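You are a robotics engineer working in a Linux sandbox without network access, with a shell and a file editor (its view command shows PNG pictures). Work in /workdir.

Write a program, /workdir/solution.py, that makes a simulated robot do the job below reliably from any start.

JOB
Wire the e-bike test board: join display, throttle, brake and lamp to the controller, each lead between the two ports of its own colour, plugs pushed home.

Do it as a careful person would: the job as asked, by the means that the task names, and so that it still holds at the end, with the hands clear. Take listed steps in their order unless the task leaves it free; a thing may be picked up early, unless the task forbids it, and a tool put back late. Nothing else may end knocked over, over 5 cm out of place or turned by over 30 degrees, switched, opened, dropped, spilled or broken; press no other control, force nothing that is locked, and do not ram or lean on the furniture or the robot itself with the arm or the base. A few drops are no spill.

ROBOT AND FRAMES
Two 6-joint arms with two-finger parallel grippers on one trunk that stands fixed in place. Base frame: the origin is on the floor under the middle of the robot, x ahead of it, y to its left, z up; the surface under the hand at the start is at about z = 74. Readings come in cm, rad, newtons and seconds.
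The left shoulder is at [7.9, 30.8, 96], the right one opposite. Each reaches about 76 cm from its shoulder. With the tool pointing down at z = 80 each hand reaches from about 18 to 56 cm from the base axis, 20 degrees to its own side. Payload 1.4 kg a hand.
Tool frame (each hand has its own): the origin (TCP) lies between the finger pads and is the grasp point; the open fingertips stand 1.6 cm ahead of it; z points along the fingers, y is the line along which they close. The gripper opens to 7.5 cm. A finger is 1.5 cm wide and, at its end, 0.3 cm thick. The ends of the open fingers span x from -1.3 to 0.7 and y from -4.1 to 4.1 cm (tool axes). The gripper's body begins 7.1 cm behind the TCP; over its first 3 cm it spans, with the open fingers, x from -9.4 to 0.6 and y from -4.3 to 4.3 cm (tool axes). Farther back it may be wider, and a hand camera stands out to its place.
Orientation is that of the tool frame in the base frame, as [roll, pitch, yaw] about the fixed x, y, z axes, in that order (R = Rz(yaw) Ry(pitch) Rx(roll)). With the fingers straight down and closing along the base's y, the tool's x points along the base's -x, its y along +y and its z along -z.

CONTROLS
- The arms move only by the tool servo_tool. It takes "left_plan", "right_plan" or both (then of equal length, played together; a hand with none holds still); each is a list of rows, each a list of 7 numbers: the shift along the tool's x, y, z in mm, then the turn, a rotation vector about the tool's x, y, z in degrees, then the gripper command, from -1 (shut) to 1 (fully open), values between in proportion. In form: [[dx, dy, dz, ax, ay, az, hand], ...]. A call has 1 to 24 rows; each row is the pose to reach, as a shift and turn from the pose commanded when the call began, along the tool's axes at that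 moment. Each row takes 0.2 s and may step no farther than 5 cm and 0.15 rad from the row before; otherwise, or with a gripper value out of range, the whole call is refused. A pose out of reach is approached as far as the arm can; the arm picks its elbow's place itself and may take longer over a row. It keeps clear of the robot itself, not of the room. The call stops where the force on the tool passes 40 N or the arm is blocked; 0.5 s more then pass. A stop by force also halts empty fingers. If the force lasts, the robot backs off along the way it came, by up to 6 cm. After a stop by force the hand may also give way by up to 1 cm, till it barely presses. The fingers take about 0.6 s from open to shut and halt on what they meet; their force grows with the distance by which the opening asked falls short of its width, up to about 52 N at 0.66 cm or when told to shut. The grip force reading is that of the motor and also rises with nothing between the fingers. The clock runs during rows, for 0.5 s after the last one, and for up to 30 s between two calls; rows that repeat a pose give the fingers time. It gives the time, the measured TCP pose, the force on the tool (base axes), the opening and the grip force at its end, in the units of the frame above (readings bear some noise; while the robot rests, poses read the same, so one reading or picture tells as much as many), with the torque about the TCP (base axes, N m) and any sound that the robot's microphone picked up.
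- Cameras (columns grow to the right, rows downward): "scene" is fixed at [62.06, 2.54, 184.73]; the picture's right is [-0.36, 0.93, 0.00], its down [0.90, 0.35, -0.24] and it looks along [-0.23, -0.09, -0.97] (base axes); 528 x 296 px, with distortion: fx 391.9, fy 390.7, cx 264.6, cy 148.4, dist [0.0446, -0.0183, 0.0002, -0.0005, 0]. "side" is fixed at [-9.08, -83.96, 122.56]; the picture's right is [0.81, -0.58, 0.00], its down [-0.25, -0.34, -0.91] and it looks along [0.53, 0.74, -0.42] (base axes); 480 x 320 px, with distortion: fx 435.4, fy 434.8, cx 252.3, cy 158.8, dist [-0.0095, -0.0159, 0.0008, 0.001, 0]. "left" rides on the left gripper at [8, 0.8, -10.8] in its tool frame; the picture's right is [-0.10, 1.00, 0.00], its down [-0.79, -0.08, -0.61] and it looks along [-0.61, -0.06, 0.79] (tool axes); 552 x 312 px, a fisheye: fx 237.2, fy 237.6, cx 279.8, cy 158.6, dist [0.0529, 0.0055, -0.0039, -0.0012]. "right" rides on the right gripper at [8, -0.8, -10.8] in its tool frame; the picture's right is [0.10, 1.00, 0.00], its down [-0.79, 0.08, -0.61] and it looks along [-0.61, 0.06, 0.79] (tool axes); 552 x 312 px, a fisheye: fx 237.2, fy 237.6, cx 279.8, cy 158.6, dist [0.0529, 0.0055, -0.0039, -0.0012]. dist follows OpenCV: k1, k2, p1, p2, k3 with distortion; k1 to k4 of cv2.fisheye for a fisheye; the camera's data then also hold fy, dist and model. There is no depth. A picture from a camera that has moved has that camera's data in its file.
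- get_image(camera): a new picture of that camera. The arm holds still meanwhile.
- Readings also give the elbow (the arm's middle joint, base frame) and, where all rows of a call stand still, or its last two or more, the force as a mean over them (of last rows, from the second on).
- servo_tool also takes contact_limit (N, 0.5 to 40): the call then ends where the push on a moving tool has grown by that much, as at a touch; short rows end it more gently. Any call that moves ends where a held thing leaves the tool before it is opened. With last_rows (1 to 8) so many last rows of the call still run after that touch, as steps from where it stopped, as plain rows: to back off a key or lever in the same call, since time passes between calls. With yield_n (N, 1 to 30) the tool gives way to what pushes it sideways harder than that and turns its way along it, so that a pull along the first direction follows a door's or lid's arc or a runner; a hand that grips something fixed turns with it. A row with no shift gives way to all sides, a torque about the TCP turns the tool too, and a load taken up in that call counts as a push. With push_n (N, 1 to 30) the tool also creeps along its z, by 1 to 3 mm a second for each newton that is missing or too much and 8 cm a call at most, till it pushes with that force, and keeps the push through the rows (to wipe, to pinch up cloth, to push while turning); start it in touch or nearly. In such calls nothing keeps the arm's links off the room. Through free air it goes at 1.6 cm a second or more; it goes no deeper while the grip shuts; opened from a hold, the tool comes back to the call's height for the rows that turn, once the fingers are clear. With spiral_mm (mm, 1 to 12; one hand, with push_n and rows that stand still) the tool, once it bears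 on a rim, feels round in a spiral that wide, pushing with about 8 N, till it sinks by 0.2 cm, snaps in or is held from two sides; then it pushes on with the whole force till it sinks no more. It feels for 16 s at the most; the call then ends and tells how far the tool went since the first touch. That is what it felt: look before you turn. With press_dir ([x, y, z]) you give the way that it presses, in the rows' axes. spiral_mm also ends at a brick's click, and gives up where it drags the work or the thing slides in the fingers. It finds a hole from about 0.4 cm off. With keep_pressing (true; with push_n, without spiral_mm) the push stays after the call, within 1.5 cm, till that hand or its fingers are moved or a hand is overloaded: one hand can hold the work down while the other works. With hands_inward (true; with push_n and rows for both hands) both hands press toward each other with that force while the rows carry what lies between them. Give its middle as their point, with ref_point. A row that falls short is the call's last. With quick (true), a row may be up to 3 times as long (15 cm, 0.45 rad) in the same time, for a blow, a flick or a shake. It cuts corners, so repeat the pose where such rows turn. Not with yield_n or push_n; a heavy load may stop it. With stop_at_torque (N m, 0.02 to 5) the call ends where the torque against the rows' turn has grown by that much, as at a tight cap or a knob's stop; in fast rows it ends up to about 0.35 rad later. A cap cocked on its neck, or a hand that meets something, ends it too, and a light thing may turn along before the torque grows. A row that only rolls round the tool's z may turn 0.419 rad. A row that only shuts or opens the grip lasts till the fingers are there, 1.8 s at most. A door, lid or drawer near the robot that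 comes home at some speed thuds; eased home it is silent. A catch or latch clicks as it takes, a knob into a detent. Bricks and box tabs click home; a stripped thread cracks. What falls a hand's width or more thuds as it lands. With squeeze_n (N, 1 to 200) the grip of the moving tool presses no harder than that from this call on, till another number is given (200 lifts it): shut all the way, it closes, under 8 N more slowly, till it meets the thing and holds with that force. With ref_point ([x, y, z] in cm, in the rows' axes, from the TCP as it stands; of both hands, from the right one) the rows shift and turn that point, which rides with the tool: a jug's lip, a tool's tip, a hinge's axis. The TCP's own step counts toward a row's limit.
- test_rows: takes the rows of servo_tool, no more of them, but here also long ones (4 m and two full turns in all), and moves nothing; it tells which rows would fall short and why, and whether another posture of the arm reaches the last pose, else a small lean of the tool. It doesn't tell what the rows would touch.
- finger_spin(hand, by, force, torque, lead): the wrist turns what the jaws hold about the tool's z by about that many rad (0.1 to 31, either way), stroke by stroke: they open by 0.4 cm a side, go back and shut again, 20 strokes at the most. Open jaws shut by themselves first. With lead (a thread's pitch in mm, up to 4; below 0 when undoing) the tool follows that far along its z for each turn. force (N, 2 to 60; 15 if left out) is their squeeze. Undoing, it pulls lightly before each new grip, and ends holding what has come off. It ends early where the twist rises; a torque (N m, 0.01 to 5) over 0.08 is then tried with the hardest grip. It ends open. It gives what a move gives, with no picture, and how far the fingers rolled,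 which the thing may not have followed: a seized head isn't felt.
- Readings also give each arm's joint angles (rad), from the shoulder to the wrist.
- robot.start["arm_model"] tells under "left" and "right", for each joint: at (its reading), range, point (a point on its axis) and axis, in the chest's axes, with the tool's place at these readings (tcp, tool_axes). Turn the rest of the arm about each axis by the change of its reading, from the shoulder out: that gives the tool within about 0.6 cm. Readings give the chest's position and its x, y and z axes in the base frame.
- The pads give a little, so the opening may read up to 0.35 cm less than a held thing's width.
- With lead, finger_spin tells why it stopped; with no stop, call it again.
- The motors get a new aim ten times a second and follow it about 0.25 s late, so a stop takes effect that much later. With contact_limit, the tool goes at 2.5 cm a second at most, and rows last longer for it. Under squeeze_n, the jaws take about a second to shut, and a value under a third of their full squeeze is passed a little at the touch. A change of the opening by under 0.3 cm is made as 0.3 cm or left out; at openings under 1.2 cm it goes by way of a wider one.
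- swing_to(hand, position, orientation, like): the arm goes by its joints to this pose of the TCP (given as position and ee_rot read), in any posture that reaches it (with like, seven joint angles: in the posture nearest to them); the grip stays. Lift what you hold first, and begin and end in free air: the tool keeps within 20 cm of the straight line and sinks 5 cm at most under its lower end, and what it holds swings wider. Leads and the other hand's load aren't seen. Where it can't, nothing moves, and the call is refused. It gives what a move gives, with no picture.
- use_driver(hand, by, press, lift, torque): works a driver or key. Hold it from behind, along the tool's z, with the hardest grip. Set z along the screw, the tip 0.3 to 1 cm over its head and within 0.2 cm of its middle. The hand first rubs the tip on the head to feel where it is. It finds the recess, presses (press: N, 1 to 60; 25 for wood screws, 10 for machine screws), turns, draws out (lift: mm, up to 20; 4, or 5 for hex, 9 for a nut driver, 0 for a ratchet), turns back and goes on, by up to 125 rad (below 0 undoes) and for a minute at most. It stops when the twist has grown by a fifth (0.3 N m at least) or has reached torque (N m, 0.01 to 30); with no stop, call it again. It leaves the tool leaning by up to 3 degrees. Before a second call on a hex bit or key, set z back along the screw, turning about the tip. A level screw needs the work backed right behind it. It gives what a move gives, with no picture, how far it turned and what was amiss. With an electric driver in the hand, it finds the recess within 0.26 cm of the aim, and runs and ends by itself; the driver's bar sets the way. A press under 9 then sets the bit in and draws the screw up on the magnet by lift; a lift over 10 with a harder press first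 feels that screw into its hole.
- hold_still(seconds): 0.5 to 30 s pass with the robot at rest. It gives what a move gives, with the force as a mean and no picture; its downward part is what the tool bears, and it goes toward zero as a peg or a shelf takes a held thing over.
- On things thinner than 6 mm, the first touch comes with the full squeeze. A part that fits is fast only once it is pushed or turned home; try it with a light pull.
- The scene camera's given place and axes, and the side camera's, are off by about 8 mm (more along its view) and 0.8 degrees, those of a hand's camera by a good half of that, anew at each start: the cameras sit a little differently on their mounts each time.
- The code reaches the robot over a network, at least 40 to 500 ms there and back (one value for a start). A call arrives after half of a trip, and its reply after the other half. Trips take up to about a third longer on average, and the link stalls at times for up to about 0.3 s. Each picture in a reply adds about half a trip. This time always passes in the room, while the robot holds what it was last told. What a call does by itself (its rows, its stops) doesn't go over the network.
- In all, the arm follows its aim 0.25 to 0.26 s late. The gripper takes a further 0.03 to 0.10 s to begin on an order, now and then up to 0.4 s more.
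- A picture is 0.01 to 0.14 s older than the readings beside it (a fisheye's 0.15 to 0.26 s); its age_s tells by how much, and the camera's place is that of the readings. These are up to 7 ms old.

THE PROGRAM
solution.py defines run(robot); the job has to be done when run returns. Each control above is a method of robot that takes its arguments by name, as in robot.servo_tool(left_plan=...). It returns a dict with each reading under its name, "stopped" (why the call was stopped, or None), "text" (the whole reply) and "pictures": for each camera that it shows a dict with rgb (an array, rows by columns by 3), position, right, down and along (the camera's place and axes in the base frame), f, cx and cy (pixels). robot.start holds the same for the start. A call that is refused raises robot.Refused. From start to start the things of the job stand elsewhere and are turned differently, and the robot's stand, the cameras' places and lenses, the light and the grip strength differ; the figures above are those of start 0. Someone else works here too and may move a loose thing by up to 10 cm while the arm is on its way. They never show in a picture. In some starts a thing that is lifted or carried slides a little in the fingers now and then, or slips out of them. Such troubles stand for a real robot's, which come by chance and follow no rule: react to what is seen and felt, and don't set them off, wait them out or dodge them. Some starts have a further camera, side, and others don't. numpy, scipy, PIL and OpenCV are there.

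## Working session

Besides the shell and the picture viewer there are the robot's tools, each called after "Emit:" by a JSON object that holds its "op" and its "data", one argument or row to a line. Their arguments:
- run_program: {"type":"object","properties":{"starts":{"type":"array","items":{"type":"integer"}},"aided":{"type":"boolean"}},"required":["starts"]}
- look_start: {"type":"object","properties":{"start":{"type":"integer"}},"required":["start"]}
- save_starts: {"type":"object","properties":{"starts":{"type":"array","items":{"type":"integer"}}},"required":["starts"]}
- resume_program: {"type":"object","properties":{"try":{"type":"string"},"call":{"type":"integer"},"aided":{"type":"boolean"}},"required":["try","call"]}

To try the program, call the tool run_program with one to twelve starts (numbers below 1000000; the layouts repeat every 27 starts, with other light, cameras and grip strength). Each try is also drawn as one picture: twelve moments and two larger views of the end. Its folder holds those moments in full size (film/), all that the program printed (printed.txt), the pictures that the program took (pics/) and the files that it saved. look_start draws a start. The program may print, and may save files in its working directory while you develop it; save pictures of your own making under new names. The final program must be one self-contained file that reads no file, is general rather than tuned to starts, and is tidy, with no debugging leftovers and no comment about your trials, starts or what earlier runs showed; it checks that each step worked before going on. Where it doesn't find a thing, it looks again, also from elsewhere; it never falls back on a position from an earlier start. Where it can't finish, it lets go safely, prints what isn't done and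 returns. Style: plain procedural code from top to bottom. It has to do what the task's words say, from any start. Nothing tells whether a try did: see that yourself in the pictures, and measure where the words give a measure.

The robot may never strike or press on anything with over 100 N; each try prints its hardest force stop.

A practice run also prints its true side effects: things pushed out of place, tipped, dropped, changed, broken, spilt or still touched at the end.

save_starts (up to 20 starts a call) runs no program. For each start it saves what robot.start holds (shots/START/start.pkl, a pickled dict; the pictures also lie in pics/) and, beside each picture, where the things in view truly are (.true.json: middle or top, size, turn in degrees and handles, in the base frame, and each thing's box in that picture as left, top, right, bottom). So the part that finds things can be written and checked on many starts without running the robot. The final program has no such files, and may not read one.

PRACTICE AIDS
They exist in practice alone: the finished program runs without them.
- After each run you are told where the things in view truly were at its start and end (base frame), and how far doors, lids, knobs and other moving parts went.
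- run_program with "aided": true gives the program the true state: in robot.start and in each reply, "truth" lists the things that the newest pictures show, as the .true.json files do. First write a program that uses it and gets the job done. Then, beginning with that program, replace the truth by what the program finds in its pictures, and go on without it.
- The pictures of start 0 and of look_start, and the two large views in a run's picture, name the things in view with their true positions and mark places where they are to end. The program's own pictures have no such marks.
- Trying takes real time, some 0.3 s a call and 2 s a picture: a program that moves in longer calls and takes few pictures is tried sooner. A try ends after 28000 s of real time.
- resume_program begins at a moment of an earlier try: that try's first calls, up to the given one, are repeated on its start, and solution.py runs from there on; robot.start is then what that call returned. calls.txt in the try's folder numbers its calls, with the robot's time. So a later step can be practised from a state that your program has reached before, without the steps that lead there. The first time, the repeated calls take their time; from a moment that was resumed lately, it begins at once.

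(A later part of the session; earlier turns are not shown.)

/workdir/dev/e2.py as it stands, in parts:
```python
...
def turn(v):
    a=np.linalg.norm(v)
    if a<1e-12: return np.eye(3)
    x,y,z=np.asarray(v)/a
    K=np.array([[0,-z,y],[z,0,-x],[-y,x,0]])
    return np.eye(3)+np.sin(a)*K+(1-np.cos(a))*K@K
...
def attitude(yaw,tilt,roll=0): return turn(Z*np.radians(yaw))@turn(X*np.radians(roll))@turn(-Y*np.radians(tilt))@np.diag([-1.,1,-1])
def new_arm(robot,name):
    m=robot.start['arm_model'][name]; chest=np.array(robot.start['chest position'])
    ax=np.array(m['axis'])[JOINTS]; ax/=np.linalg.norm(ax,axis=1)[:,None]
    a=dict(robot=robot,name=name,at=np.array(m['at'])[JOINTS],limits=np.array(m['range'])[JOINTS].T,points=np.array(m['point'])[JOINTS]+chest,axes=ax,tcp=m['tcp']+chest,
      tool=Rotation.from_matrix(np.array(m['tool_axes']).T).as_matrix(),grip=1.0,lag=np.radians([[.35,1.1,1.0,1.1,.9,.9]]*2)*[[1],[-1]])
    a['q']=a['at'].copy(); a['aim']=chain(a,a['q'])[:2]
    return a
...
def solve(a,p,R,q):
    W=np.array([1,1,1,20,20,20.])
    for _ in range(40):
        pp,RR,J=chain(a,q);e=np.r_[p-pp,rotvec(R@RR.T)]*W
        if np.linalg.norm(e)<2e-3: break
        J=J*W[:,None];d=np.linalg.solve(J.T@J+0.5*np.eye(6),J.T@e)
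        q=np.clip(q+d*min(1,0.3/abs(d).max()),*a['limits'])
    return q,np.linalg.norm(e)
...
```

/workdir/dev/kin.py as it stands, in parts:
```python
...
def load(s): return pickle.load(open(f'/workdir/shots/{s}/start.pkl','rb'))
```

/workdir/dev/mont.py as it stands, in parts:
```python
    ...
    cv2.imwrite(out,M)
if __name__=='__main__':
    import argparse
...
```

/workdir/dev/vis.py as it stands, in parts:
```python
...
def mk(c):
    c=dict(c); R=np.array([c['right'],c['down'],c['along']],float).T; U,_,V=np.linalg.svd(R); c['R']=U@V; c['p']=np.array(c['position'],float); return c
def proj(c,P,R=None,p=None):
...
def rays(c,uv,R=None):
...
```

```bash
cd /workdir/dev; cat > reach2.py <<'EOF'
import sys,json,glob; from e2 import *
from kin import load
class Rb: pass
def board(s):
    T={}
    for f in glob.glob(f'../shots/{s}/pics/*.true.json'):
        for x in json.load(open(f))['things']:
            if 'plug' in x['name']: T[tuple(x['centre'])]=x
    pl=np.array(list(T)); d=pl[pl[:,1]>pl[:,1].mean()].mean(0)-pl[pl[:,1]<pl[:,1].mean()].mean(0); yaw=np.degrees(np.arctan2(-d[0],d[1]))
    RB=turn(Z*np.radians(yaw)); return pl.mean(0)*[1,1,0]-RB@[.75,0,0],yaw
if __name__=='__main__':
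  for s in range(27):
    rb=Rb();rb.start=load(s);B,yaw=board(s);RB=turn(Z*np.radians(yaw));A={n:new_arm(rb,n) for n in ('left','right')}
    def mg(a,u,v,z,yw,rolls=(0,)):
        best=-99
        for r in rolls:
            q,e=solve(a,B+RB@[u,v,z],RB@attitude(yw,37,r),np.array([0,.7,1.7,.4,1.57,0]))
            m=np.degrees(min((q-a['limits'][0]).min(),(a['limits'][1]-q).min(),q[2]-.35)) if e<.05 else -e*3
            best=max(best,m)
        return int(best)
    o=f'{s:2d} {B[0]:.0f} {B[1]:3.0f} {yaw:2.0f}'
    for sg,own,oth in ((1,'left','right'),(-1,'right','left')):
        o+=' | '+'yr'[sg<0]
        for n in (own,oth):
            a=A[n];o+=f' {n[0]}:'+str([mg(a,u,sg*18.4,76.3,sg*90) for u in (4,-2.5)]+[mg(a,7,sg*v,78.5,0) for v in (3.7,22.6)])
    a=A['left'];o+=' roll '+str([mg(a,4,18.4,76.3,90,(r,)) for r in (-15,15)])+str([mg(a,7,3.7,78.5,0,(r,)) for r in (-20,20)])
    print(o.replace(', ',','))
EOF
python3 reach2.py
cat > tips2.py <<'EOF'
from vis import *
np.set_printoptions(precision=2,suppress=True,linewidth=200)
Rc={h:np.array([[s*.098,.995,0],[-.79,s*.08,-.61],[-.609,s*.06,.791]]).T for h,s in (('left',-1),('right',1))}
for h,sg in (('left',1),('right',-1)):
  res=[]
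  for s in range(27):
    c=mk(load(s)['pictures'][h]);V=c['rgb'].max(2).astype(np.float32);pts=[]
    for side in (-1,1):
        x0,y0=proj(c,[0,side*3.75,1.6],Rc[h],np.array([8,sg*.76,-10.78])).astype(int)
        W=V[y0-22:y0+34,x0-25:x0+25];bg=np.median(W[:8]);fg=np.percentile(W[-10:],25)
        if bg<90: break
        m=W<(bg+fg)/2;n,lab=cv2.connectedComponents(m.astype(np.uint8));l=np.bincount(lab[-1][lab[-1]>0]).argmax();m=lab==l
        ya=np.nonzero(m.any(1))[0][0]
        if ya<3 or ya>40: break
        xs=[np.nonzero(m[y])[0][-1 if side<0 else 0]-side*.5 for y in range(ya+4,ya+10)]
        pts.append((np.mean(xs)+x0-25,ya-.5+y0-22))
    if len(pts)<2: continue
    D=rays(c,pts,Rc[h]);A=np.c_[-D[0],D[1]];t=np.linalg.lstsq(A,[0,7.49,0],rcond=None)[0]
    res.append(np.r_[(t[0]*D[0]+t[1]*D[1])/2+[8,sg*.76,-10.78],np.linalg.norm(A@t-[0,7.49,0])])
  res=np.array(res);res=res[res[:,3]<.4];print(h,len(res),np.median(res,0),res.std(0))
EOF
python3 tips2.py
```

```text
 0 42 -10 -1 | y l:[-11,-17,44,67] r:[46,62,68,3] | r r:[12,9,63,52] l:[-19,-11,-1,-40] roll [-19,-40][66,-1]
 1 46   0 -0 | y l:[1,-2,63,66] r:[-9,14,40,-25] | r r:[0,-4,62,66] l:[-9,18,42,-24] roll [-2,-15][72,44]
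 2 44  -4  2 | y l:[-8,-13,59,61] r:[8,46,61,-12] | r r:[7,4,71,61] l:[-12,-2,31,-31] roll [-14,-20][72,33]
 3 45  -5 -0 | y l:[-6,-11,50,69] r:[2,45,60,-12] | r r:[7,4,71,62] l:[-17,-6,16,-35] roll [-11,-23][68,19]
 4 47  -1  0 | y l:[0,-3,56,71] r:[-11,6,37,-25] | r r:[2,-1,58,70] l:[-13,-1,32,-27] roll [-3,-23][69,35]
 5 39 -10  0 | y l:[-16,-22,56,56] r:[57,63,67,27] | r r:[12,9,56,45] l:[-14,-6,23,-31] roll [-24,-37][72,23]
 6 48   5  1 | y l:[7,4,68,68] r:[-20,-9,0,-37] | r r:[-12,-8,43,75] l:[-5,34,51,-17] roll [4,-12][74,53]
 7 43  -5  0 | y l:[-8,-13,61,60] r:[25,53,66,-9] | r r:[5,2,70,55] l:[-10,0,35,-29] roll [-14,-36][73,36]
 8 43  -9  1 | y l:[-13,-19,47,65] r:[42,61,69,0] | r r:[13,10,66,55] l:[-19,-10,0,-40] roll [-20,-42][68,-6]
 9 44   6 -1 | y l:[8,5,71,59] r:[-15,-5,23,-34] | r r:[-9,-14,54,63] l:[22,52,65,-9] roll [6,3][65,54]
10 47  -6 -2 | y l:[-5,-7,45,75] r:[-2,39,55,-15] | r r:[6,3,71,64] l:[-20,-8,4,-36] roll [-8,-26][63,10]
11 40  -5 -0 | y l:[-9,-15,64,54] r:[39,61,65,-6] | r r:[4,0,66,48] l:[-7,16,43,-24] roll [-16,-11][71,44]
12 39  -0 -1 | y l:[-3,-8,66,48] r:[21,48,62,-14] | r r:[-4,-9,65,46] l:[18,47,62,-15] roll [-8,2][60,50]
13 45  -0  1 | y l:[-1,-5,66,62] r:[-7,24,46,-22] | r r:[1,-2,66,64] l:[-7,22,45,-23] roll [-5,-29][74,46]
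14 43   5 -0 | y l:[6,2,70,56] r:[-12,-2,31,-31] | r r:[-7,-12,58,62] l:[22,51,65,-10] roll [3,4][64,53]
15 39  -9 -1 | y l:[-15,-20,56,58] r:[55,63,67,21] | r r:[11,7,57,45] l:[-14,-6,23,-31] roll [-22,-33][72,24]
16 42   0  1 | y l:[-2,-7,66,53] r:[-2,37,55,-17] | r r:[-1,-5,67,55] l:[-1,38,56,-17] roll [-7,0][66,50]
17 39   6  1 | y l:[3,-1,62,43] r:[-6,20,45,-26] | r r:[-10,-15,63,52] l:[45,65,64,-4] roll [0,7][51,51]
18 38 -10 -2 | y l:[-13,-19,58,58] r:[58,64,66,23] | r r:[9,5,54,41] l:[-13,-4,27,-34] roll [-21,-37][73,28]
19 45  -5 -0 | y l:[-5,-10,51,69] r:[0,42,58,-14] | r r:[7,3,71,63] l:[-16,-5,20,-34] roll [-11,-23][69,22]
20 39  -0  1 | y l:[-5,-11,65,45] r:[24,50,63,-13] | r r:[-2,-7,66,47] l:[20,47,62,-15] roll [-11,0][58,49]
21 38   1  3 | y l:[-6,-12,64,41] r:[19,47,63,-14] | r r:[-2,-8,66,48] l:[31,53,61,-12] roll [-12,0][54,49]
22 42  -9 -0 | y l:[-13,-18,48,64] r:[45,62,68,-3] | r r:[12,9,64,53] l:[-17,-9,1,-39] roll [-20,-42][69,5]
23 40   5 -1 | y l:[4,0,66,48] r:[-6,20,45,-23] | r r:[-10,-16,63,52] l:[38,60,65,-6] roll [1,8][56,52]
24 41   5  2 | y l:[3,0,69,50] r:[-10,4,38,-26] | r r:[-6,-11,63,59] l:[32,56,65,-8] roll [0,7][58,52]
25 42   5 -5 | y l:[11,8,72,59] r:[-10,-1,35,-32] | r r:[-13,-19,62,54] l:[28,56,68,-6] roll [8,5][64,54]
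26 42   5 -1 | y l:[6,2,70,54] r:[-9,0,37,-29] | r r:[-8,-14,62,58] l:[27,54,66,-8] roll [3,6][61,52]
left 17 [ 0.12 -0.03  2.26  0.04] [0.63 0.53 1.25 0.11]
right 19 [ 0.48 -0.08  1.7   0.06] [0.65 0.37 1.08 0.07]
```

```bash
cd /workdir/dev; cat > p1_core.py <<'EOF'
"""Wire the e-bike test board: every lead goes between the two ports of its own colour.

The hand cameras do all the measuring.  The coloured ports are the landmarks from which each arm learns
where its hand truly is; plugs are found by fitting their outline.  Lengths are in cm, angles in rad unless
a name says otherwise.  Most poses are in the board frame: origin in the middle of the board's top, x toward
the ports, y to the left, z up.
"""
import cv2
import numpy as np
from scipy.ndimage import map_coordinates
from scipy.spatial.transform import Rotation

X, Y, Z = np.eye(3)

# ---- the board and its parts
BOARD_TOP = 75.2
BOARD_HALF = np.array([16.5, 45.0])
FACE_X = 8.55
PORT_RADIUS = 1.3
PORT_COLOURS = ["blue", "red", "blue", "red", "yellow", "green", "yellow", "green"]
PORTS = np.array([[FACE_X, y, 3.0] for y in (-34.6, -22.6, -11.13, -3.71, 3.71, 11.13, 22.6, 34.6)])
LEADS = [("display", "green"), ("throttle", "yellow"), ("brake", "red"), ("lamp", "blue")]

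# ---- a plug, along its axis from the middle of its coloured body
BODY_HALF = 1.5
BODY_RADII = [0.75, 0.72, 0.65, 0.64, 0.66, 0.72, 0.75]
PLUG_RADIUS = 0.75
PIN_END = 2.5
SLEEVE_END = -2.7

# ---- the robot
JOINTS = [0, 1, 3, 4, 5, 6]
STIFFNESS = np.array([80.0, 80.0, 80.0, 35.0, 10.0, 10.0])      # N m per rad
FRICTION_LAG = np.radians([[0.55, 1.1, 0.55, 1.1, 0.85, 0.8], [-0.55, -1.25, -1.0, -1.05, -0.8, -0.85]])
FULL_GAP = 7.5
FINGERTIP = np.array([0.0, 0.0, 1.6])

# Errors that each arm learns: board x, y, z, turn; joint zeros; hand shift and turn; a passing shift and turn.
BOARD, ZEROS, OFFSET, PASSING = slice(0, 4), slice(4, 10), slice(10, 16), slice(16, 22)
SPREAD = np.r_[20, 20, 0.4, 0.3, [0.015] * 3, [0.025] * 3, [0.4] * 3, [0.015] * 3, [0.1] * 3, [0.005] * 3]

CHROMA = {"red": (1, -0.5, -0.5), "yellow": (0.5, 0.5, -1), "green": (-0.7, 1, -0.3), "blue": (-0.6, -0.4, 1)}
ANGLES = np.linspace(0, 2 * np.pi, 32, endpoint=False)
RING = np.stack([0 * ANGLES, np.cos(ANGLES), np.sin(ANGLES)], 1)
#dev{
import pickle, time
np.set_printoptions(precision=2, suppress=True, linewidth=200)
DEV = dict(log=[], n=0, truth=None, file=None, t=0)
def note(*a):
    if DEV['file'] is None: DEV['file'] = open('notes.txt', 'w')
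    print('[%d %.0f]' % (DEV['n'], DEV['t']), *a, file=DEV['file'], flush=True)
def record(kind, arm, r, **k):
    DEV['n'] += 1
    DEV['t'] = r.get('time_s', DEV['t'])
    if r.get('truth'): DEV['truth'] = r['truth']
    DEV['log'].append(dict(kind=kind, n=DEV['n'], hand=arm['name'], r={a: b for a, b in r.items() if a != 'pictures'}, **k))
def truth_plugs(arm, colour):
    tr = DEV['truth']
    if not tr: return ''
    tr = tr['things'] if isinstance(tr, dict) else tr
    if 'B' not in DEV: return ''
    B, RB = DEV['B']
    return 'TRUE ' + ' '.join(str(RB.T @ (np.array(t['centre']) - B)) + '%s/%s' % (t.get('yaw'), t.get('tilt')) for t in tr if t['name'] == colour + ' plug')
#dev}


# ======================================================================== geometry

def unit(v):
    return v / np.linalg.norm(v, axis=-1, keepdims=True)


def turn(vector):
    """Rotation matrix of a rotation vector."""
    return cv2.Rodrigues(np.asarray(vector, float))[0]


def turn_vector(matrix):
    return Rotation.from_matrix(matrix).as_rotvec()


def attitude(heading_deg, tilt_deg):
    """Hand facing a heading, its fingers tilted forward from straight down."""
    return turn(Z * np.radians(heading_deg)) @ turn(-Y * np.radians(tilt_deg)) @ np.diag([-1.0, 1.0, -1.0])


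def heading_of(axis):
    return np.degrees(np.arctan2(axis[1], axis[0]))


def along(heading_deg):
    return turn(Z * np.radians(heading_deg)) @ X


def across(axis):
    """Two unit vectors square to an axis and to each other."""
    first = unit(np.cross(Y if abs(axis[1]) < 0.8 else X, axis))
    return first, np.cross(axis, first)


def refine(residuals, size, prior, rounds=6):
    """Robust Gauss-Newton from zero.  Residuals are in standard deviations; prior is an information matrix."""
    x = np.zeros(size)
    for _ in range(rounds):
        r = residuals(x)
        slopes = np.stack([(residuals(x + 1e-4 * step) - r) / 1e-4 for step in np.eye(size)], 1)
        weights = 1 / (1 + (r / max(1.0, 2 * np.median(np.abs(r)))) ** 2)
        information = slopes.T @ (slopes * weights[:, None]) + prior
        x = x - np.linalg.solve(information, slopes.T @ (weights * r) + prior @ x)
    return x, information, residuals(x)


# ======================================================================== arms

def new_arm(robot, name):
    model = robot.start["arm_model"][name]
    chest = np.array(robot.start["chest position"])
    arm = {
        "robot": robot, "name": name, "side": 1 if name == "left" else -1,
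        "zero": np.array(model["at"])[JOINTS], "limits": np.array(model["range"])[JOINTS].T,
        "points": np.array(model["point"])[JOINTS] + chest, "axes": unit(np.array(model["axis"])[JOINTS]),
        "tcp": model["tcp"] + chest, "tool": Rotation.from_matrix(np.array(model["tool_axes"]).T).as_matrix(),
        "joints": np.array(model["at"])[JOINTS], "aim": np.array(model["at"])[JOINTS],
        "lag": FRICTION_LAG.copy(), "opening": FULL_GAP, "gap": FULL_GAP, "reply": robot.start,
        "errors": np.zeros(22), "covariance": np.diag(SPREAD ** 2), "last_look": np.array(model["at"])[JOINTS],
    }
    picture = robot.start["pictures"][name]
    place, axes, _ = chain(arm, arm["joints"])
    camera_axes = Rotation.from_matrix(np.array([picture["right"], picture["down"], picture["along"]]).T)
    arm["camera_place"] = axes.T @ (picture["position"] - place)
    arm["camera_axes"] = axes.T @ camera_axes.as_matrix()
    return arm


def chain(arm, joints):
    """TCP place, tool axes and Jacobian in the base frame, for an arm without errors."""
    axes, shift, points, pivots = np.eye(3), np.zeros(3), [], []
    for point, pivot, angle in zip(arm["points"], arm["axes"], joints - arm["zero"]):
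        points.append(axes @ point + shift)
        pivots.append(axes @ pivot)
        step = turn(pivot * angle)
        shift = shift + axes @ (point - step @ point)
        axes = axes @ step
    place, pivots = axes @ arm["tcp"] + shift, np.array(pivots)
    return place, axes @ arm["tool"], np.vstack([np.cross(pivots, place - np.array(points)).T, pivots.T])


def hand_pose(arm, joints=None, errors=None):
    """True place and axes of the hand in the board frame."""
    joints = arm["joints"] if joints is None else joints
    errors = arm["errors"] if errors is None else errors
    place, axes, _ = chain(arm, joints + errors[ZEROS])
    offset, board = errors[OFFSET] + errors[PASSING], turn(Z * errors[3])
    return board.T @ (place + axes @ offset[:3] - errors[:3]), board.T @ axes @ turn(offset[3:])


def joints_for(arm, place, axes, joints):
    """Joint readings that bring the hand nearest to a pose in the board frame, and what is left over."""
    errors = arm["errors"]
    offset, board = errors[OFFSET] + errors[PASSING], turn(Z * errors[3])
    axes = board @ axes @ turn(-offset[3:])
    place = board @ place + errors[:3] - axes @ offset[:3]
    scale = np.array([1, 1, 1, 20, 20, 20.0])
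    low, high = arm["limits"][0] + 0.03, arm["limits"][1] - 0.03
    low[2] = 0.3
    for _ in range(30):
        reached, turned, jacobian = chain(arm, joints + errors[ZEROS])
        miss = np.r_[place - reached, turn_vector(axes @ turned.T)] * scale
        if np.linalg.norm(miss) < 0.003:
            break
        jacobian = jacobian * scale[:, None]
        step = np.linalg.solve(jacobian.T @ jacobian + 0.5 * np.eye(6), jacobian.T @ miss)
        joints = np.clip(joints + step * min(1, 0.3 / np.abs(step).max()), low, high)
    return joints, np.linalg.norm(miss)


def send(arm, aims):
    """Play a list of joint aims as servo rows.  Returns whether all of them were played."""
    poses, last = [], arm["aim"]
    for aim in aims:
        (place, axes, _), (next_place, next_axes, _) = chain(arm, last), chain(arm, aim)
        size = max(np.linalg.norm(next_place - place) / 4.2, np.linalg.norm(turn_vector(axes.T @ next_axes)) / 0.125)
        parts = int(size) + 1
        poses += [last + (aim - last) * (k + 1) / parts for k in range(parts)]
        last = aim
    name, grip = arm["name"], float(np.clip(2 * arm["opening"] / FULL_GAP - 1, -1, 1))
    for first in range(0, len(poses), 24):
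        start, start_axes, _ = chain(arm, arm["aim"])
        rows = []
        for aim in poses[first:first + 24]:
            place, axes, _ = chain(arm, aim)
            row = np.r_[start_axes.T @ (place - start) * 10, np.degrees(turn_vector(start_axes.T @ axes)), grip]
            rows.append(row.tolist())
        reply = arm["robot"].servo_tool(**{name + "_plan": rows})
        take_readings(arm, reply)
        record('move', arm, reply, aim=aim)  #dev
        if reply["stopped"]:
            note('STOPPED', reply['stopped'], reply['text'])  #dev
            arm["aim"] = arm["joints"].copy()
            return False
        arm["aim"] = aim
    return True


def take_readings(arm, reply):
    arm["reply"] = reply
    arm["joints"] = np.array(reply[arm["name"] + "_joint angles"])[JOINTS]
    arm["gap"] = reply[arm["name"] + "_finger_gap"]


def move(arm, *poses, step=3.0, learn=True):
    """Go through poses (place, axes) in straight lines.

    Friction makes every joint stop short of its aim, so each is aimed ahead by its lag in the way that it
    turns.  At the end the aims go back to the middle of that play, where nothing creeps.
    """
    joints, aims, way = arm["joints"], [], np.zeros(6)
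    place, axes = hand_pose(arm)
    for next_place, next_axes in poses:
        swing = turn_vector(next_axes @ axes.T)
        parts = int(max(np.linalg.norm(next_place - place) / step, np.linalg.norm(swing) / 0.1)) + 1
        for share in np.arange(1, parts + 1) / parts:
            target, _ = joints_for(arm, place + (next_place - place) * share, turn(swing * share) @ axes, joints)
            way = np.where(np.abs(target - joints) > 0.0012, np.sign(target - joints), way)
            joints = target
            aims.append(joints + np.where(way == 0, arm["lag"].mean(0), np.where(way > 0, *arm["lag"])))
        place, axes = next_place, next_axes
    if not send(arm, aims + [aims[-1]] * 2 + [joints + arm["lag"].mean(0)]):
        return False
    if learn:
        short = np.clip(joints - arm["joints"], -0.01, 0.01)
        arm["lag"] += 0.5 * short * np.array([way > 0, way < 0])
    return True


def set_opening(arm, opening):
    arm["opening"] = opening
    return send(arm, [arm["aim"]] * 4)
EOF
cat > p2_vision.py <<'EOF'


# ======================================================================== pictures

def make_view(picture):
    """A picture with its colours balanced on the grey things in it, and a mask for each lead colour."""
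    rgb = picture["rgb"].astype(np.float32)
    top = rgb.max(2)
    grey = (top > 70) & (top < 245) & (top - rgb.min(2) < 0.3 * top)
    grey[len(grey) // 2:] = False
    if grey.sum() > 500:
        rgb = rgb * (140 / np.median(rgb[grey], axis=0))
    hue, saturation, value = cv2.split(cv2.cvtColor(cv2.GaussianBlur(rgb, (0, 0), 0.5), cv2.COLOR_RGB2HSV))
    strong = saturation * value
    masks = {
        "red": ((hue < 14) | (hue > 335)) & (saturation > 0.45) & (strong > 35),
        "yellow": (hue > 36) & (hue < 64) & (saturation > 0.42) & (strong > 45),
        "green": (hue > 100) & (hue < 175) & (saturation > 0.35) & (strong > 22),
        "blue": (hue > 205) & (hue < 255) & (saturation > 0.35) & (strong > 32),
    }
    return {"rgb": rgb, "value": value, "masks": masks, "focal": np.array([picture["f"], picture["fy"]]),
            "centre": np.array([picture["cx"], picture["cy"]]), "dist": np.array(picture["dist"][:4])}


def aim_view(view, arm, errors=None):
    """Put the camera's pose in the board frame into a view."""
    view["hand"] = place, axes = hand_pose(arm, errors=errors)
    view["place"], view["axes"] = place + axes @ arm["camera_place"], axes @ arm["camera_axes"]


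def snapshot(arm):
    reply = arm["robot"].get_image(camera=arm["name"])
    view = make_view(reply["pictures"][arm["name"]])
    aim_view(view, arm)
    record('pic', arm, reply, state={k: np.copy(arm[k]) for k in ('joints', 'errors', 'covariance', 'camera_place', 'camera_axes', 'last_look', 'gap')})  #dev
    return view


def stretch(view, angle):
    """Fisheye distortion factor at an angle off the camera's axis."""
    return np.polyval(np.r_[view["dist"][::-1], 1], angle * angle)


def project(view, points):
    local = (np.asarray(points) - view["place"]) @ view["axes"]
    radius = np.hypot(local[..., 0], local[..., 1]) + 1e-9
    angle = np.minimum(np.arctan2(radius, local[..., 2]), 1.6)
    return local[..., :2] * (angle * stretch(view, angle) / radius)[..., None] * view["focal"] + view["centre"]


def rays(view, pixels):
    flat = (np.asarray(pixels, float) - view["centre"]) / view["focal"]
    radius = np.linalg.norm(flat, axis=-1) + 1e-9
    angle = radius
    for _ in range(8):
        angle = radius / stretch(view, angle)
    return np.concatenate([flat * (np.sin(angle) / radius)[..., None], np.cos(angle)[..., None]], -1) @ view["axes"].T


def at_height(view, pixels, height):
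    ray = rays(view, pixels)
    return view["place"] + ray * ((height - view["place"][2]) / np.minimum(ray[..., 2], -1e-3))[..., None]


def in_picture(view, pixel, border):
    return np.all((pixel > border) & (pixel < np.array(view["value"].shape[::-1]) - border), axis=-1)


def sample(image, pixels):
    return map_coordinates(np.asarray(image, np.float32), [pixels[..., 1], pixels[..., 0]], order=1)


def sharpen_edges(view, colour, pixels, normals):
    """How far along each outward normal the colour falls off, to a fraction of a pixel."""
    steps = np.arange(-3, 3.1, 0.5)
    chroma = sample(view["rgb"] @ np.float32(CHROMA[colour]), pixels[:, None] + steps[:, None] * normals[:, None])
    fall = chroma[:, :-2] - chroma[:, 2:]
    weights = np.maximum(fall - 0.4 * fall.max(1, keepdims=True), 0) + 1e-9
    return weights @ steps[1:-1] / weights.sum(1)


def behind_fingers(view, gap, points, margin=0.15):
    """Which points the hand's own fingers may hide."""
    place, axes = view["hand"]
    camera = axes.T @ (view["place"] - place)
    toward = (points - view["place"]) @ axes
    hidden = np.zeros(len(points), bool)
    for depth in (0.3, -0.3):
        share = (depth - camera[0]) / np.minimum(toward[:, 0], -1e-6)
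        _, y, z = (camera + share[:, None] * toward).T
        back, out = FINGERTIP[2] - z, np.abs(y) - gap / 2
        hidden |= (share < 1) & (back > -margin) & (out > -margin) & (out < 0.3 + margin + 0.5 * back)
    return hidden


def plug_distance(origin, directions, centre, axis):
    """For each ray: its angular distance outside a plug's body, and the nearest point's place on the axis."""
    reach = directions @ (centre - origin)
    points = origin - centre + (reach[:, None] + np.linspace(-2, 2, 41))[..., None] * directions[:, None]
    station = points @ axis
    radius = np.sqrt(np.maximum((points * points).sum(-1) - station ** 2, 0))
    rounding = 0.15
    side = radius - np.interp(station, np.linspace(-BODY_HALF, BODY_HALF, 7), BODY_RADII) + rounding
    end = np.abs(station) - BODY_HALF + rounding
    distance = np.hypot(np.maximum(side, 0), np.maximum(end, 0)) + np.minimum(np.maximum(side, end), 0) - rounding
    nearest = np.arange(len(directions)), distance.argmin(1)
    return distance[nearest] / np.abs(reach), station[nearest]


def seated_plug(port):
    return PORTS[port] - X * BODY_HALF, X


# ======================================================================== where the hand is

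def measure_fingertips(arm, view):
    """Correct the camera's place on the hand from the two open fingertips.  Needs a light background."""
    place, axes = view["hand"]
    tips = []
    for side in (-1, 1):
        column, row = project(view, place + axes @ (FINGERTIP + Y * side * arm["gap"] / 2)).astype(int)
        left, top = column - 35, row - 30
        window = view["value"][top:top + 65, left:left + 70]
        light, dark = np.median(window[:12]), np.percentile(window[-10:], 15)
        if light < 95 or dark > 0.6 * light:
            return False
        fine = cv2.resize(window, None, fx=4, fy=4, interpolation=cv2.INTER_LINEAR) < (light + dark) / 2
        coloured = np.any([mask[top:top + 65, left:left + 70] for mask in view["masks"].values()], axis=0)
        fine &= ~np.kron(coloured, np.ones((4, 4), bool))
        _, labels = cv2.connectedComponents(cv2.morphologyEx(np.uint8(fine), cv2.MORPH_OPEN, np.ones((5, 5))))
        finger = labels == np.bincount(labels[-1][labels[-1] > 0], minlength=1).argmax()
        apex = finger.any(1).argmax()
        if not 12 < apex < 200 or not 12 < finger[apex + 40].sum() < 60:
            return False
        inner = [np.flatnonzero(line)[-1 if side < 0 else 0] - side / 2 for line in finger[apex + 16:apex + 44]]
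        tips.append([left + (np.median(inner) - 1.5) / 4, top + (apex - 2) / 4])
    first, second = rays(view, tips) @ axes
    ranges, miss = np.linalg.lstsq(np.c_[-first, second], Y * arm["gap"], rcond=None)[:2]
    camera = FINGERTIP - (ranges[0] * first + ranges[1] * second) / 2
    note('tips', np.array(tips).ravel(), camera, np.sqrt(miss))  #dev
    if miss[0] > 0.3 ** 2 or np.linalg.norm(camera - arm["camera_place"]) > 3.5:
        return False
    arm["camera_place"] = camera
    return True


def update_errors(arm, view, residuals):
    """Fit the arm's errors to residuals of the view.  Returns the fit's covariance and the residuals left."""
    start = arm["errors"]

    def moved(change):
        aim_view(view, arm, start + change)
        return residuals()

    change, information, left = refine(moved, len(start), np.linalg.inv(arm["covariance"]), rounds=4)
    return start + change, np.linalg.inv(information), left


def find_board(arm, view):
    """First fix on the board: match round coloured spots on a dark ground with the row of ports."""
    spots = []
    for colour, mask in view["masks"].items():
        for outline in cv2.findContours(np.uint8(mask), cv2.RETR_EXTERNAL, cv2.CHAIN_APPROX_NONE)[0]:
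            if len(outline) < 12:
                continue
            pixel, size, _ = cv2.fitEllipse(outline)
            around = sample(view["value"], pixel + RING[:, 1:] * (0.5 * max(size) + 2.5))
            if cv2.contourArea(outline) > 0.68 * size[0] * size[1] > 15 and np.median(around) < 85:
                spots.append((colour, np.array(pixel), at_height(view, pixel, BOARD_TOP + PORTS[0, 2])))
    pairs = [(spot, port) for spot in spots for port in range(8) if PORT_COLOURS[port] == spot[0]]
    best, best_score, board = [], 0, None
    for low, low_port in pairs:
        for high, high_port in pairs:
            span, true_span = high[2] - low[2], PORTS[high_port, 1] - PORTS[low_port, 1]
            if true_span < 10 or span[1] <= 0 or abs(np.linalg.norm(span) / true_span - 1) > 0.3:
                continue
            angle = np.arctan2(-span[0], span[1])
            expected = low[2] + np.outer(PORTS[:, 1] - PORTS[low_port, 1], span / true_span)
            misses = [np.linalg.norm(spot[2] - expected[port]) for spot, port in pairs]
            score = sum(max(0, 1 - (miss / 2.5) ** 2) for miss in misses)
            if score > best_score:
                best, best_score = [pair for pair, miss in zip(pairs, misses) if miss < 2.5], score
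                board = np.r_[(low[2] - turn(Z * angle) @ PORTS[low_port])[:2], BOARD_TOP, angle]
    if len(best) < 5:
        return False
    before = arm["errors"]
    arm["errors"] = np.r_[board, before[4:]]
    pixels, ports = np.array([spot[1] for spot, _ in best]), PORTS[[port for _, port in best]]
    errors, _, left = update_errors(arm, view, lambda: (project(view, ports) - pixels).ravel())
    note('board', len(spots), len(best), errors[:4], np.abs(left).max())  #dev
    arm["errors"] = errors if np.median(np.abs(left)) < 1.5 else before
    return arm["errors"] is errors


def port_rim(view, port, gap, plugs, search):
    """Rim pixels of one port near where it is expected, with their normals and places; None if not seen."""
    centre, colour = PORTS[port], PORT_COLOURS[port]
    middle = project(view, centre)
    if unit(centre - view["place"])[0] < 0.3 or not in_picture(view, middle, 10):
        return None
    rim = centre + RING * PORT_RADIUS
    seen = ~behind_fingers(view, gap, rim)
    for plug in plugs:
        seen &= plug_distance(view["place"], unit(rim - view["place"]), *plug)[0] * view["focal"][0] > 2.5
    if seen.sum() < 9:
        return None
    edge = project(view, rim)
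    tangents = np.roll(edge, -1, 0) - np.roll(edge, 1, 0)
    normals = unit(np.stack([tangents[:, 1], -tangents[:, 0]], 1))
    normals *= np.sign(((edge - middle) * normals).sum(1))[:, None]
    rim, edge, normals = rim[seen], edge[seen], normals[seen]
    shifts = np.mgrid[-search:search + 1, -search:search + 1].reshape(2, -1).T
    mask = view["masks"][colour]
    inside, outside = edge - 1.8 * normals + shifts[:, None], edge + 2.4 * normals + shifts[:, None]
    fits = sample(mask, inside) * (1 - sample(mask, outside)) * (sample(view["value"], outside) < 110)
    scores = fits.mean(1)
    if scores.max() < 0.55:
        return None
    weights = np.maximum(scores - scores.max() + 0.08, 0)
    edge = edge + weights @ shifts / weights.sum()
    offsets = sharpen_edges(view, colour, edge, normals)
    good = (fits[scores.argmax()] > 0.4) & (np.abs(offsets) < 1.7)
    if good.sum() < 8:
        return None
    return (edge + offsets[:, None] * normals)[good], normals[good], rim[good]


def locate_hand(arm, view, plugs, held=None):
    """Improve the arm's errors from the ports in a view.  Returns how many ports it went by."""
    keep = np.ones(22)
    keep[PASSING] = np.exp(-0.05 - np.linalg.norm(arm["joints"] - arm["last_look"]) / 0.6)
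    arm["errors"] = arm["errors"] * keep
    arm["covariance"] = arm["covariance"] * np.outer(keep, keep) + np.diag(SPREAD ** 2 * (1 - keep ** 2))
    arm["last_look"] = arm["joints"]
    aim_view(view, arm)
    result, count = None, 0
    for search in (7, 2):
        in_hand = [(view["hand"][0] + view["hand"][1] @ held[0], view["hand"][1] @ held[1])] if held else []
        found = [port_rim(view, port, arm["gap"], plugs + in_hand, search) for port in range(8)]
        found = [rim for rim in found if rim]
        if not found:
            break
        pixels, normals, points = (np.concatenate(part) for part in zip(*found))
        errors, covariance, left = update_errors(
            arm, view, lambda: ((project(view, points) - pixels) * normals).sum(1) / 0.7)
        if np.median(np.abs(left)) < 1:
            result, count = (errors, covariance), len(found)
    before = hand_pose(arm)  #dev
    if result:
        arm["errors"], arm["covariance"] = result
    aim_view(view, arm)
    note('locate', count, 'shift', view['hand'][0] - before[0], np.degrees(turn_vector(view['hand'][1] @ before[1].T)), 'res %.2f' % np.median(np.abs(left)) if count else '')  #dev
    return count


# ======================================================================== finding plugs

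def plug_outline(view, centre, axis, start, end, radius):
    """Convex outline in the picture of a round piece of a plug."""
    first, second = across(axis)
    circle = radius * (np.outer(RING[::2, 1], first) + np.outer(RING[::2, 2], second))
    points = np.vstack([centre + axis * start + circle, centre + axis * end + circle])
    return cv2.convexHull(np.float32(project(view, points)))[:, 0]


def match_plug(view, colour, near):
    """Best match of a lying plug close to a place: score, centre and axis."""
    pixel = project(view, near)
    scale = view["focal"][0] / np.linalg.norm(near - view["place"])
    half, slack = int(4.2 * scale) + 1, int(1.3 * scale) + 1
    corner = np.round(pixel).astype(int) - half
    size = (2 * (half + slack) + 1,) * 2
    coloured = cv2.getRectSubPix(np.float32(view["masks"][colour]), size, tuple(np.float64(corner + half)))
    value = cv2.getRectSubPix(view["value"], size, tuple(np.float64(corner + half)))
    dark = np.clip((85 - value) / 35, 0, 1) * (1 - coloured)
    best = (-1, None, None)
    for heading in range(0, 360, 10):
        axis = along(heading)
        parts = [(1, -BODY_HALF, BODY_HALF, 0.68), (2, SLEEVE_END, -BODY_HALF, 0.3), (3, -3.7, SLEEVE_END, 0.2)]
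        if axis @ (near - view["place"]) < 0:
            parts.reverse()
        labels = np.zeros((2 * half + 1,) * 2, np.uint8)
        for label, start, end, radius in [(4, -BODY_HALF - 0.5, BODY_HALF + 0.5, 1.2)] + parts:
            outline = plug_outline(view, near, axis, start, end, radius) - corner
            cv2.fillConvexPoly(labels, np.int32(outline * 16), label, shift=4)
        body, sleeve, cord, around = (np.float32(labels == k) / max(1, (labels == k).sum()) for k in (1, 2, 3, 4))
        scores = (cv2.matchTemplate(coloured, body - around + 0.15 * cord - 0.15 * sleeve, cv2.TM_CCORR)
                  + cv2.matchTemplate(np.float32(dark), 0.3 * sleeve, cv2.TM_CCORR))
        _, score, _, where = cv2.minMaxLoc(scores)
        if score > best[0]:
            best = (score, at_height(view, pixel + np.array(where) - slack, near[2]), axis)
    return best


def fit_plug(view, colour, centre, axis, spread, usable=None):
    """Fit a plug's outline to the edges of its colour.

    spread holds how far it may shift along three axes and lean along the last two; usable picks edge points
    by their rays and their stations on the axis.  Returns centre, axis and the number of points that fit.
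    """
    mask, origin, focal = view["masks"][colour], view["place"], view["focal"][0]
    outlines = cv2.findContours(np.uint8(mask), cv2.RETR_LIST, cv2.CHAIN_APPROX_NONE)[0]
    pixels = np.vstack([outline[:, 0] for outline in outlines] + [np.zeros((0, 2), int)])
    reach = 3.2 * focal / np.linalg.norm(centre - origin)
    pixels = pixels[np.linalg.norm(pixels - project(view, centre), axis=1) < reach]
    down, right = np.gradient(cv2.GaussianBlur(np.float32(mask), (0, 0), 1.3))
    normals = -np.stack([right[pixels[:, 1], pixels[:, 0]], down[pixels[:, 1], pixels[:, 0]]], 1)
    clear = np.linalg.norm(normals, axis=1) > 0.1
    if clear.sum() < 12:
        return centre, axis, 0
    pixels, normals = pixels[clear], unit(normals[clear])
    pixels = pixels + (0.5 + sharpen_edges(view, colour, pixels + 0.5 * normals, normals))[:, None] * normals
    directions, outward = rays(view, pixels), rays(view, pixels + normals)
    frame, shift_spread, lean_spread = spread
    prior = np.diag(1 / np.r_[shift_spread, lean_spread] ** 2)
    x, fitting = np.zeros(5), 0

    def pose(x):
        return centre + frame @ x[:3], unit(axis + frame[:, 1:] @ x[3:])

    for gate in (6, 3, 2):
        distance, station = plug_distance(origin, directions, *pose(x))
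        rise = (plug_distance(origin, outward, *pose(x))[0] - distance) * focal
        chosen = (np.abs(distance) * focal < gate) & (rise > 0.75)
        if usable:
            chosen &= usable(directions, station)
        if chosen.sum() < 12:
            return centre, axis, 0
        x, _, left = refine(lambda x: plug_distance(origin, directions[chosen], *pose(x))[0] * focal / 0.6, 5, prior, 8)
        fitting = int((np.abs(left) < 1.3).sum())
    return (*pose(x), fitting)


def plug_frame(axis):
    side = unit(np.cross(Z, axis))
    return np.stack([axis, side, np.cross(axis, side)], 1)


def lying_plugs(view, colour, seated):
    """Loose plugs of a colour on the board, the clearest first, as (centre, axis)."""
    thickness = cv2.distanceTransform(np.uint8(view["masks"][colour]), cv2.DIST_L2, 5)
    rows, columns = np.nonzero((thickness > 2) & (thickness >= cv2.dilate(thickness, np.ones((5, 5)))))
    pixels = np.stack([columns, rows], 1)
    places = at_height(view, pixels, PLUG_RADIUS)
    radii = thickness[rows, columns] * np.linalg.norm(places - view["place"], axis=1) / view["focal"][0]
    likely = (radii > 0.36) & (radii < 1.3) & (places[:, 0] < FACE_X + 1) & np.all(np.abs(places[:, :2]) < BOARD_HALF + 8, 1)
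    for plug in seated:
        likely &= plug_distance(view["place"], rays(view, pixels), *plug)[0] > 0
    tried, found = [], []
    for near in places[likely][np.argsort(-radii[likely])]:
        if len(tried) == 8 or any(np.linalg.norm(near - other) < 1.3 for other in tried):
            continue
        tried.append(near)
        score, centre, axis = match_plug(view, colour, near)
        note('  cand', near, 'score %.2f' % score, centre, '%.0f' % heading_of(axis))  #dev
        if score > 0.65:
            found.append((score, centre, axis))
    plugs = []
    for _, centre, axis in sorted(found, key=lambda match: -match[0]):
        if all(np.linalg.norm(centre - other) > 1.4 for other, _ in plugs):
            centre, axis, count = fit_plug(view, colour, centre, axis, (plug_frame(axis), [1, 1, 0.15], [0.3, 0.05]))
            note('  fit', centre, '%.1f' % heading_of(axis), '%.2f' % axis[2], count)  #dev
            if count:
                plugs.append((centre, axis))
    return plugs
EOF
cat > p3_exp.py <<'EOF'


def run(robot):
    tr = robot.start['truth']; tr = tr['things'] if isinstance(tr, dict) else tr
    pl = np.array([t['centre'] for t in tr if 'plug' in t['name']])
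    d = pl[pl[:, 1] > pl[:, 1].mean()].mean(0) - pl[pl[:, 1] < pl[:, 1].mean()].mean(0); RB = turn(Z * np.arctan2(-d[0], d[1]))
    DEV['B'] = (pl.mean(0) * [1, 1, 0] - RB @ [.75, 0, -75.2], RB); note(DEV['B'][0])
    try: main(robot)
    finally: pickle.dump((robot.start, DEV['log'], DEV.get('B')), open('log.pkl', 'wb'))

def main(robot):
    L, R = arms = [new_arm(robot, n) for n in ('left', 'right')]
    for a in arms: move(a, (np.array([25, a['side'] * 38, 97.]), attitude(0, 10)))
    for a in arms:
        s = a['side']
        move(a, (np.array([27, s * 20, 88.]), attitude(0, 5)))
        note(measure_fingertips(a, snapshot(a)))
        move(a, (np.array([31, s * 16, 88.]), attitude(0, 32)))
        v = snapshot(a); note(find_board(a, v)); locate_hand(a, v, [])
        move(a, (np.array([0, s * 17, 7.]), attitude(0, 38))); locate_hand(a, snapshot(a), [])
        move(a, (np.array([-9, s * 30, 16.]), attitude(0, 18))); v = snapshot(a); locate_hand(a, v, [])
        for c in CHROMA: lying_plugs(v, c, [])
    a = L; colour = 'green'; port = 5; TILT = 38
    v = snapshot(a); locate_hand(a, v, [])
    c, ax = max(lying_plugs(v, colour, []), key=lambda p: p[0][0])
    G = np.array([0.0, 0, 0.85]) 
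    def grasp(c, ax, up):
        Rg = attitude(heading_of(ax), TILT)
        return c + Z * up - Rg @ G, Rg
    a['opening'] = 3.2
    move(a, grasp(c, ax, 10), grasp(c, ax, 4))
    for up in (1.5, 0):
        v = snapshot(a); locate_hand(a, v, [])
        c, ax = min(lying_plugs(v, colour, []), key=lambda p: np.linalg.norm(p[0] - c)); note(truth_plugs(a, colour))
        move(a, grasp(c, ax, up), step=1.5, learn=up > 0)
    v = snapshot(a); p, Rh = hand_pose(a); note('at grasp', Rh.T @ (c - p), 'tip z', (p + Rh @ FINGERTIP)[2])
    held = (Rh.T @ (c - p), Rh.T @ ax)
    set_opening(a, 0); note('gap', a['gap'], a['reply']['left_finger_force'])
    def inhand(held, front=True):
        v = snapshot(a); n = locate_hand(a, v, [], held); p, Rh = v['hand']
        c, ax = p + Rh @ held[0], Rh @ held[1]; side = Rh[:, 1]
        def usable(D, st):
            y = (v['place'] - p + D * (D @ (c - v['place']))[:, None] + D * st[:, None]) @ side
            return (st < -0.9) | (front & (np.abs(y) < 0.5))
        c, ax, n = fit_plug(v, colour, c, ax, (np.stack([ax, side, np.cross(ax, side)], 1), [.4, .3, .4], [.03, .15 if front else .01]), usable)
        held = (Rh.T @ (c - p), Rh.T @ ax); note('held', held[0], held[1], n, 'plug', c, ax, 'tip', c + ax * PIN_END, truth_plugs(a, colour))
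        return held
    held = (held[0] * [1, 0, 1], unit(held[1] * [1, 0, 1]))
    held = inhand(held)
    p, Rh = hand_pose(a)
    def at(held, tip):
        R0 = attitude(0, TILT); a0 = R0 @ held[1]; Rr = turn(np.cross(a0, X)) @ R0
        return tip - Rr @ (held[0] + held[1] * PIN_END), Rr
    move(a, (p + [-2, 0, 4], Rh), at(held, PORTS[port] + [-6, 8, 2.5]), at(held, PORTS[port] + [-3, 0, 2.2]), step=2)
    held = inhand(held)
    move(R, (np.array([-6, -14, 12.]), attitude(40, 20)), (np.array([3.5, 1, 6.]), attitude(75, 25))); snapshot(R)
    for d in (2, 0.6, 0.6, 0.6):
        move(a, at(held, PORTS[port] - X * d), step=1); held = inhand(held, False)
    snapshot(R)
    q0 = a['joints'].copy()
    for depth, F in [(0, 0), (.3, 0), (.6, 0), (1, 0), (1, 5), (1, 10), (1, 15), (1, 20), (1, 25), (1, 30), (1,0)]:
        p, Rr = at(held, PORTS[port] + X * depth); q, _ = joints_for(a, p, Rr, q0)
        pp, RR, J = chain(a, q); f = turn(Z * a['errors'][3]) @ X * F; lever = RR @ (held[0] + held[1] * PIN_END)
        tau = J.T @ np.r_[f, np.cross(lever, f)] / 100
        send(a, [q + np.where(q > q0, *a['lag']) + tau / STIFFNESS] * 3)
        p, Rh = hand_pose(a)
        note('push', depth, F, 'tip', p + Rh @ (held[0] + held[1] * PIN_END) - PORTS[port], Rh @ held[1], a['reply']['left_force'], a['reply']['left_torque'], [l for l in a['reply']['text'].split('\n') if not l.startswith(('left', 'right', 'chest', 'time'))])
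        inhand(held, False); snapshot(R)
    send(a, [a['joints'] + a['lag'].mean(0)] * 2)
    set_opening(a, 3.0); p, Rh = hand_pose(a)
    move(a, (p + [-2, 0, 5], Rh), step=1.5); snapshot(a); snapshot(R); note(truth_plugs(a, colour))
    move(R, (np.array([-6, -14, 12.]), attitude(40, 20)), (np.array([-9, -30, 16.]), attitude(0, 18)))
    move(a, (np.array([-9, 25, 16.]), attitude(0, 18))); v = snapshot(a); locate_hand(a, v, [seated_plug(5)]); lying_plugs(v, colour, [seated_plug(5)]); note(truth_plugs(a, colour))
EOF
cat p1_core.py p2_vision.py p3_exp.py > ../solution.py; cd ..; python3 -c "import solution"
```

```text
(no output)
```

Emit:
{"op": "run_program", "data": {
  "starts": [12],
  "aided": true
}}

```text
start 12: the program crashed; ended at 18 s after 10 calls; force stops 0; side effects: none; picture: runs/005_start12/film.png
truly, at the start (base frame, cm): green lead middle [40.0, 30.2, 75.5]; green plug middle [43.4, 40.6, 75.9], turned -1.0 degrees; green plug middle [36.9, 40.6, 75.9], turned -1.0 degrees; yellow lead middle [39.7, 7.7, 75.5]; yellow plug middle [43.1, 18.1, 75.9], turned -1.0 degrees; yellow plug middle [36.6, 18.2, 75.9], turned -1.0 degrees; red lead middle [39.5, -8.3, 75.5]; red plug middle [42.7, -18.7, 75.9], turned 179.0 degrees; red plug middle [36.2, -18.6, 75.9], turned 179.0 degrees; blue lead middle [39.3, -30.7, 75.5]; blue plug middle [42.4, -41.2, 75.9], turned 179.0 degrees; blue plug middle [35.9, -41.1, 75.9], turned 179.0 degrees; e-bike test board middle [38.9, -0.2, 81.9], turned -91.0 degrees; carton leaflet middle [68.9, 23.0, 87.3], turned -90.0 degrees; derailleur leaflet middle [68.9, -23.0, 87.3], turned -90.0 degrees
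truly, at the end (base frame, cm): green lead middle [40.0, 30.2, 75.5]; green plug middle [43.4, 40.6, 75.9], turned -1.0 degrees; green plug middle [36.9, 40.6, 75.9], turned -1.0 degrees; yellow lead middle [39.7, 7.7, 75.5]; yellow plug middle [43.1, 18.1, 75.9], turned -1.0 degrees; yellow plug middle [36.6, 18.2, 75.9], turned -1.0 degrees; red lead middle [39.5, -8.3, 75.5]; red plug middle [42.7, -18.7, 75.9], turned 179.0 degrees; red plug middle [36.2, -18.6, 75.9], turned 179.0 degrees; blue lead middle [39.3, -30.7, 75.5]; blue plug middle [42.4, -41.2, 75.9], turned 179.0 degrees; blue plug middle [35.9, -41.1, 75.9], turned 179.0 degrees; e-bike test board middle [38.9, -0.2, 81.9], turned -91.0 degrees; carton leaflet middle [68.9, 23.0, 87.3], turned -90.0 degrees
Traceback (most recent call last):
  File "solution.py", line 611, in run
    try: main(robot)
         ~~~~^^^^^^^
  File "solution.py", line 625, in main
    for c in CHROMA: lying_plugs(v, c, [])
                     ~~~~~~~~~~~^^^^^^^^^^
  File "solution.py", line 592, in lying_plugs
    score, centre, axis = match_plug(view, colour, near)
                          ~~~~~~~~~~^^^^^^^^^^^^^^^^^^^^
  File "solution.py", line 525, in match_plug
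    scores = (cv2.matchTemplate(coloured, body - around + 0.15 * cord - 0.15 * sleeve, cv2.TM_CCORR)
              ~~~~~~~~~~~~~~~~~^^^^^^^^^^^^^^^^^^^^^^^^^^^^^^^^^^^^^^^^^^^^^^^^^^^^^^^^^^^^^^^^^^^^^
cv2.error: OpenCV(4.12.0) /io/opencv/modules/imgproc/src/templmatch.cpp:1168: error: (-215:Assertion failed) (depth == CV_8U || depth == CV_32F) && type == _templ.type() && _img.dims() <= 2 in function 'matchTemplate'
```

```bash
cd /workdir/dev; cat ../runs/005_start12/notes.txt; sed -i 's|(np.float32(labels == k) / max(1, (labels == k).sum()) for k in (1, 2, 3, 4))|(np.float32((labels == k) / max(1, (labels == k).sum())) for k in (1, 2, 3, 4))|' p2_vision.py
cat > replay.py <<'EOF'
import sys,os,json,glob,pickle,importlib.util,cv2,numpy as np
def loadmod():
    import types
    src=open('/workdir/dev/p1_core.py').read()+open('/workdir/dev/p2_vision.py').read()
    if os.path.exists('/workdir/dev/p3_job.py'): src+=open('/workdir/dev/p3_job.py').read()
    m=types.ModuleType('S');exec(compile(src,'S','exec'),m.__dict__);m.DEV['file']=sys.stdout;return m
S=loadmod()
class Rb: pass
def pics(run):
    st,log,B=pickle.load(open(run+'/log.pkl','rb'));rb=Rb();rb.start=st
    files=sorted(f for f in glob.glob(run+'/pics/*.png') if not os.path.basename(f).startswith('000'))
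    files.sort(key=lambda f:int(os.path.basename(f).split('_')[0]))
    P=[e for e in log if e['kind']=='pic'];out={}
    for e,f in zip(P,files): out[e['n']]=(e,f)
    return rb,out,B
def getview(rb,item,m=None):
    m=m or S
    e,f=item;c=json.load(open(f[:-4]+'.json'));c['rgb']=cv2.imread(f)[:,:,::-1]
    a=m.new_arm(rb,e['hand']);a.update({k:(v if v.ndim else v.item()) for k,v in e['state'].items()})
    v=m.make_view(c);m.aim_view(v,a);return a,v
EOF
python3 - <<'EOF'
from replay import *
import time
rb,P,B=pics('../runs/005_start12');print({k:v[1][-14:] for k,v in P.items()})
a,v=getview(rb,P[10]);S.locate_hand(a,v,[]);t=time.time()
for c in S.CHROMA: print(c);S.lying_plugs(v,c,[])
print(time.time()-t)
EOF
```

```text
[0 0] [38.9  -0.25 75.2 ]
[4 9] False
[6 12] board 10 8 [37.3  -0.29 75.32 -0.04] 0.25639648674265914
[6 12] True
[6 12] locate 8 shift [-0.09 -0.02 -0.18] [ 0.07 -0.69  0.05] res 0.17
[8 14] locate 7 shift [ 0.21 -0.27  0.06] [-0.19  0.14  0.03] res 0.19
[10 17] locate 8 shift [-0.23 -0.02 -0.16] [-0.01  0.1  -0.07] res 0.26
{4: 's/005_left.png', 6: 's/008_left.png', 8: 's/010_left.png', 10: 's/013_left.png'}
[0 0] locate 8 shift [-0.23 -0.02 -0.16] [-0.01  0.1  -0.07] res 0.26
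red
[0 0]   cand [  4.18 -19.33   0.75] score 0.96 [  4.04 -17.95   0.75] -90
[0 0]   fit [  4.1  -18.37   0.78] -91.4 0.00 17
yellow
[0 0]   cand [-2.57 17.59  0.75] score 1.09 [-2.57 18.45  0.75] 90
[0 0]   cand [-2.48 18.97  0.75] score 1.07 [-2.57 18.45  0.75] 90
[0 0]   cand [ 4.11 17.45  0.75] score 1.14 [ 4.02 18.28  0.75] 90
[0 0]   cand [ 4.11 18.88  0.75] score 1.12 [ 4.02 18.28  0.75] 90
[0 0]   fit [ 4.18 18.3   0.66] 90.5 0.01 55
[0 0]   fit [-2.33 18.3   0.64] 91.4 0.02 58
green
[0 0]   cand [-2.42 41.97  0.75] score 1.14 [-2.44 41.03  0.75] 90
[0 0]   cand [-2.46 40.37  0.75] score 1.11 [-2.44 41.03  0.75] 90
[0 0]   cand [ 4.03 42.02  0.75] score 1.15 [ 4.17 40.98  0.75] 90
[0 0]   cand [ 4.15 40.68  0.75] score 1.16 [ 3.96 40.95  0.75] 90
[0 0]   fit [ 4.2  41.11  0.66] 89.7 0.02 56
[0 0]   fit [-2.34 41.14  0.63] 90.0 -0.00 65
blue
0.44089245796203613
```

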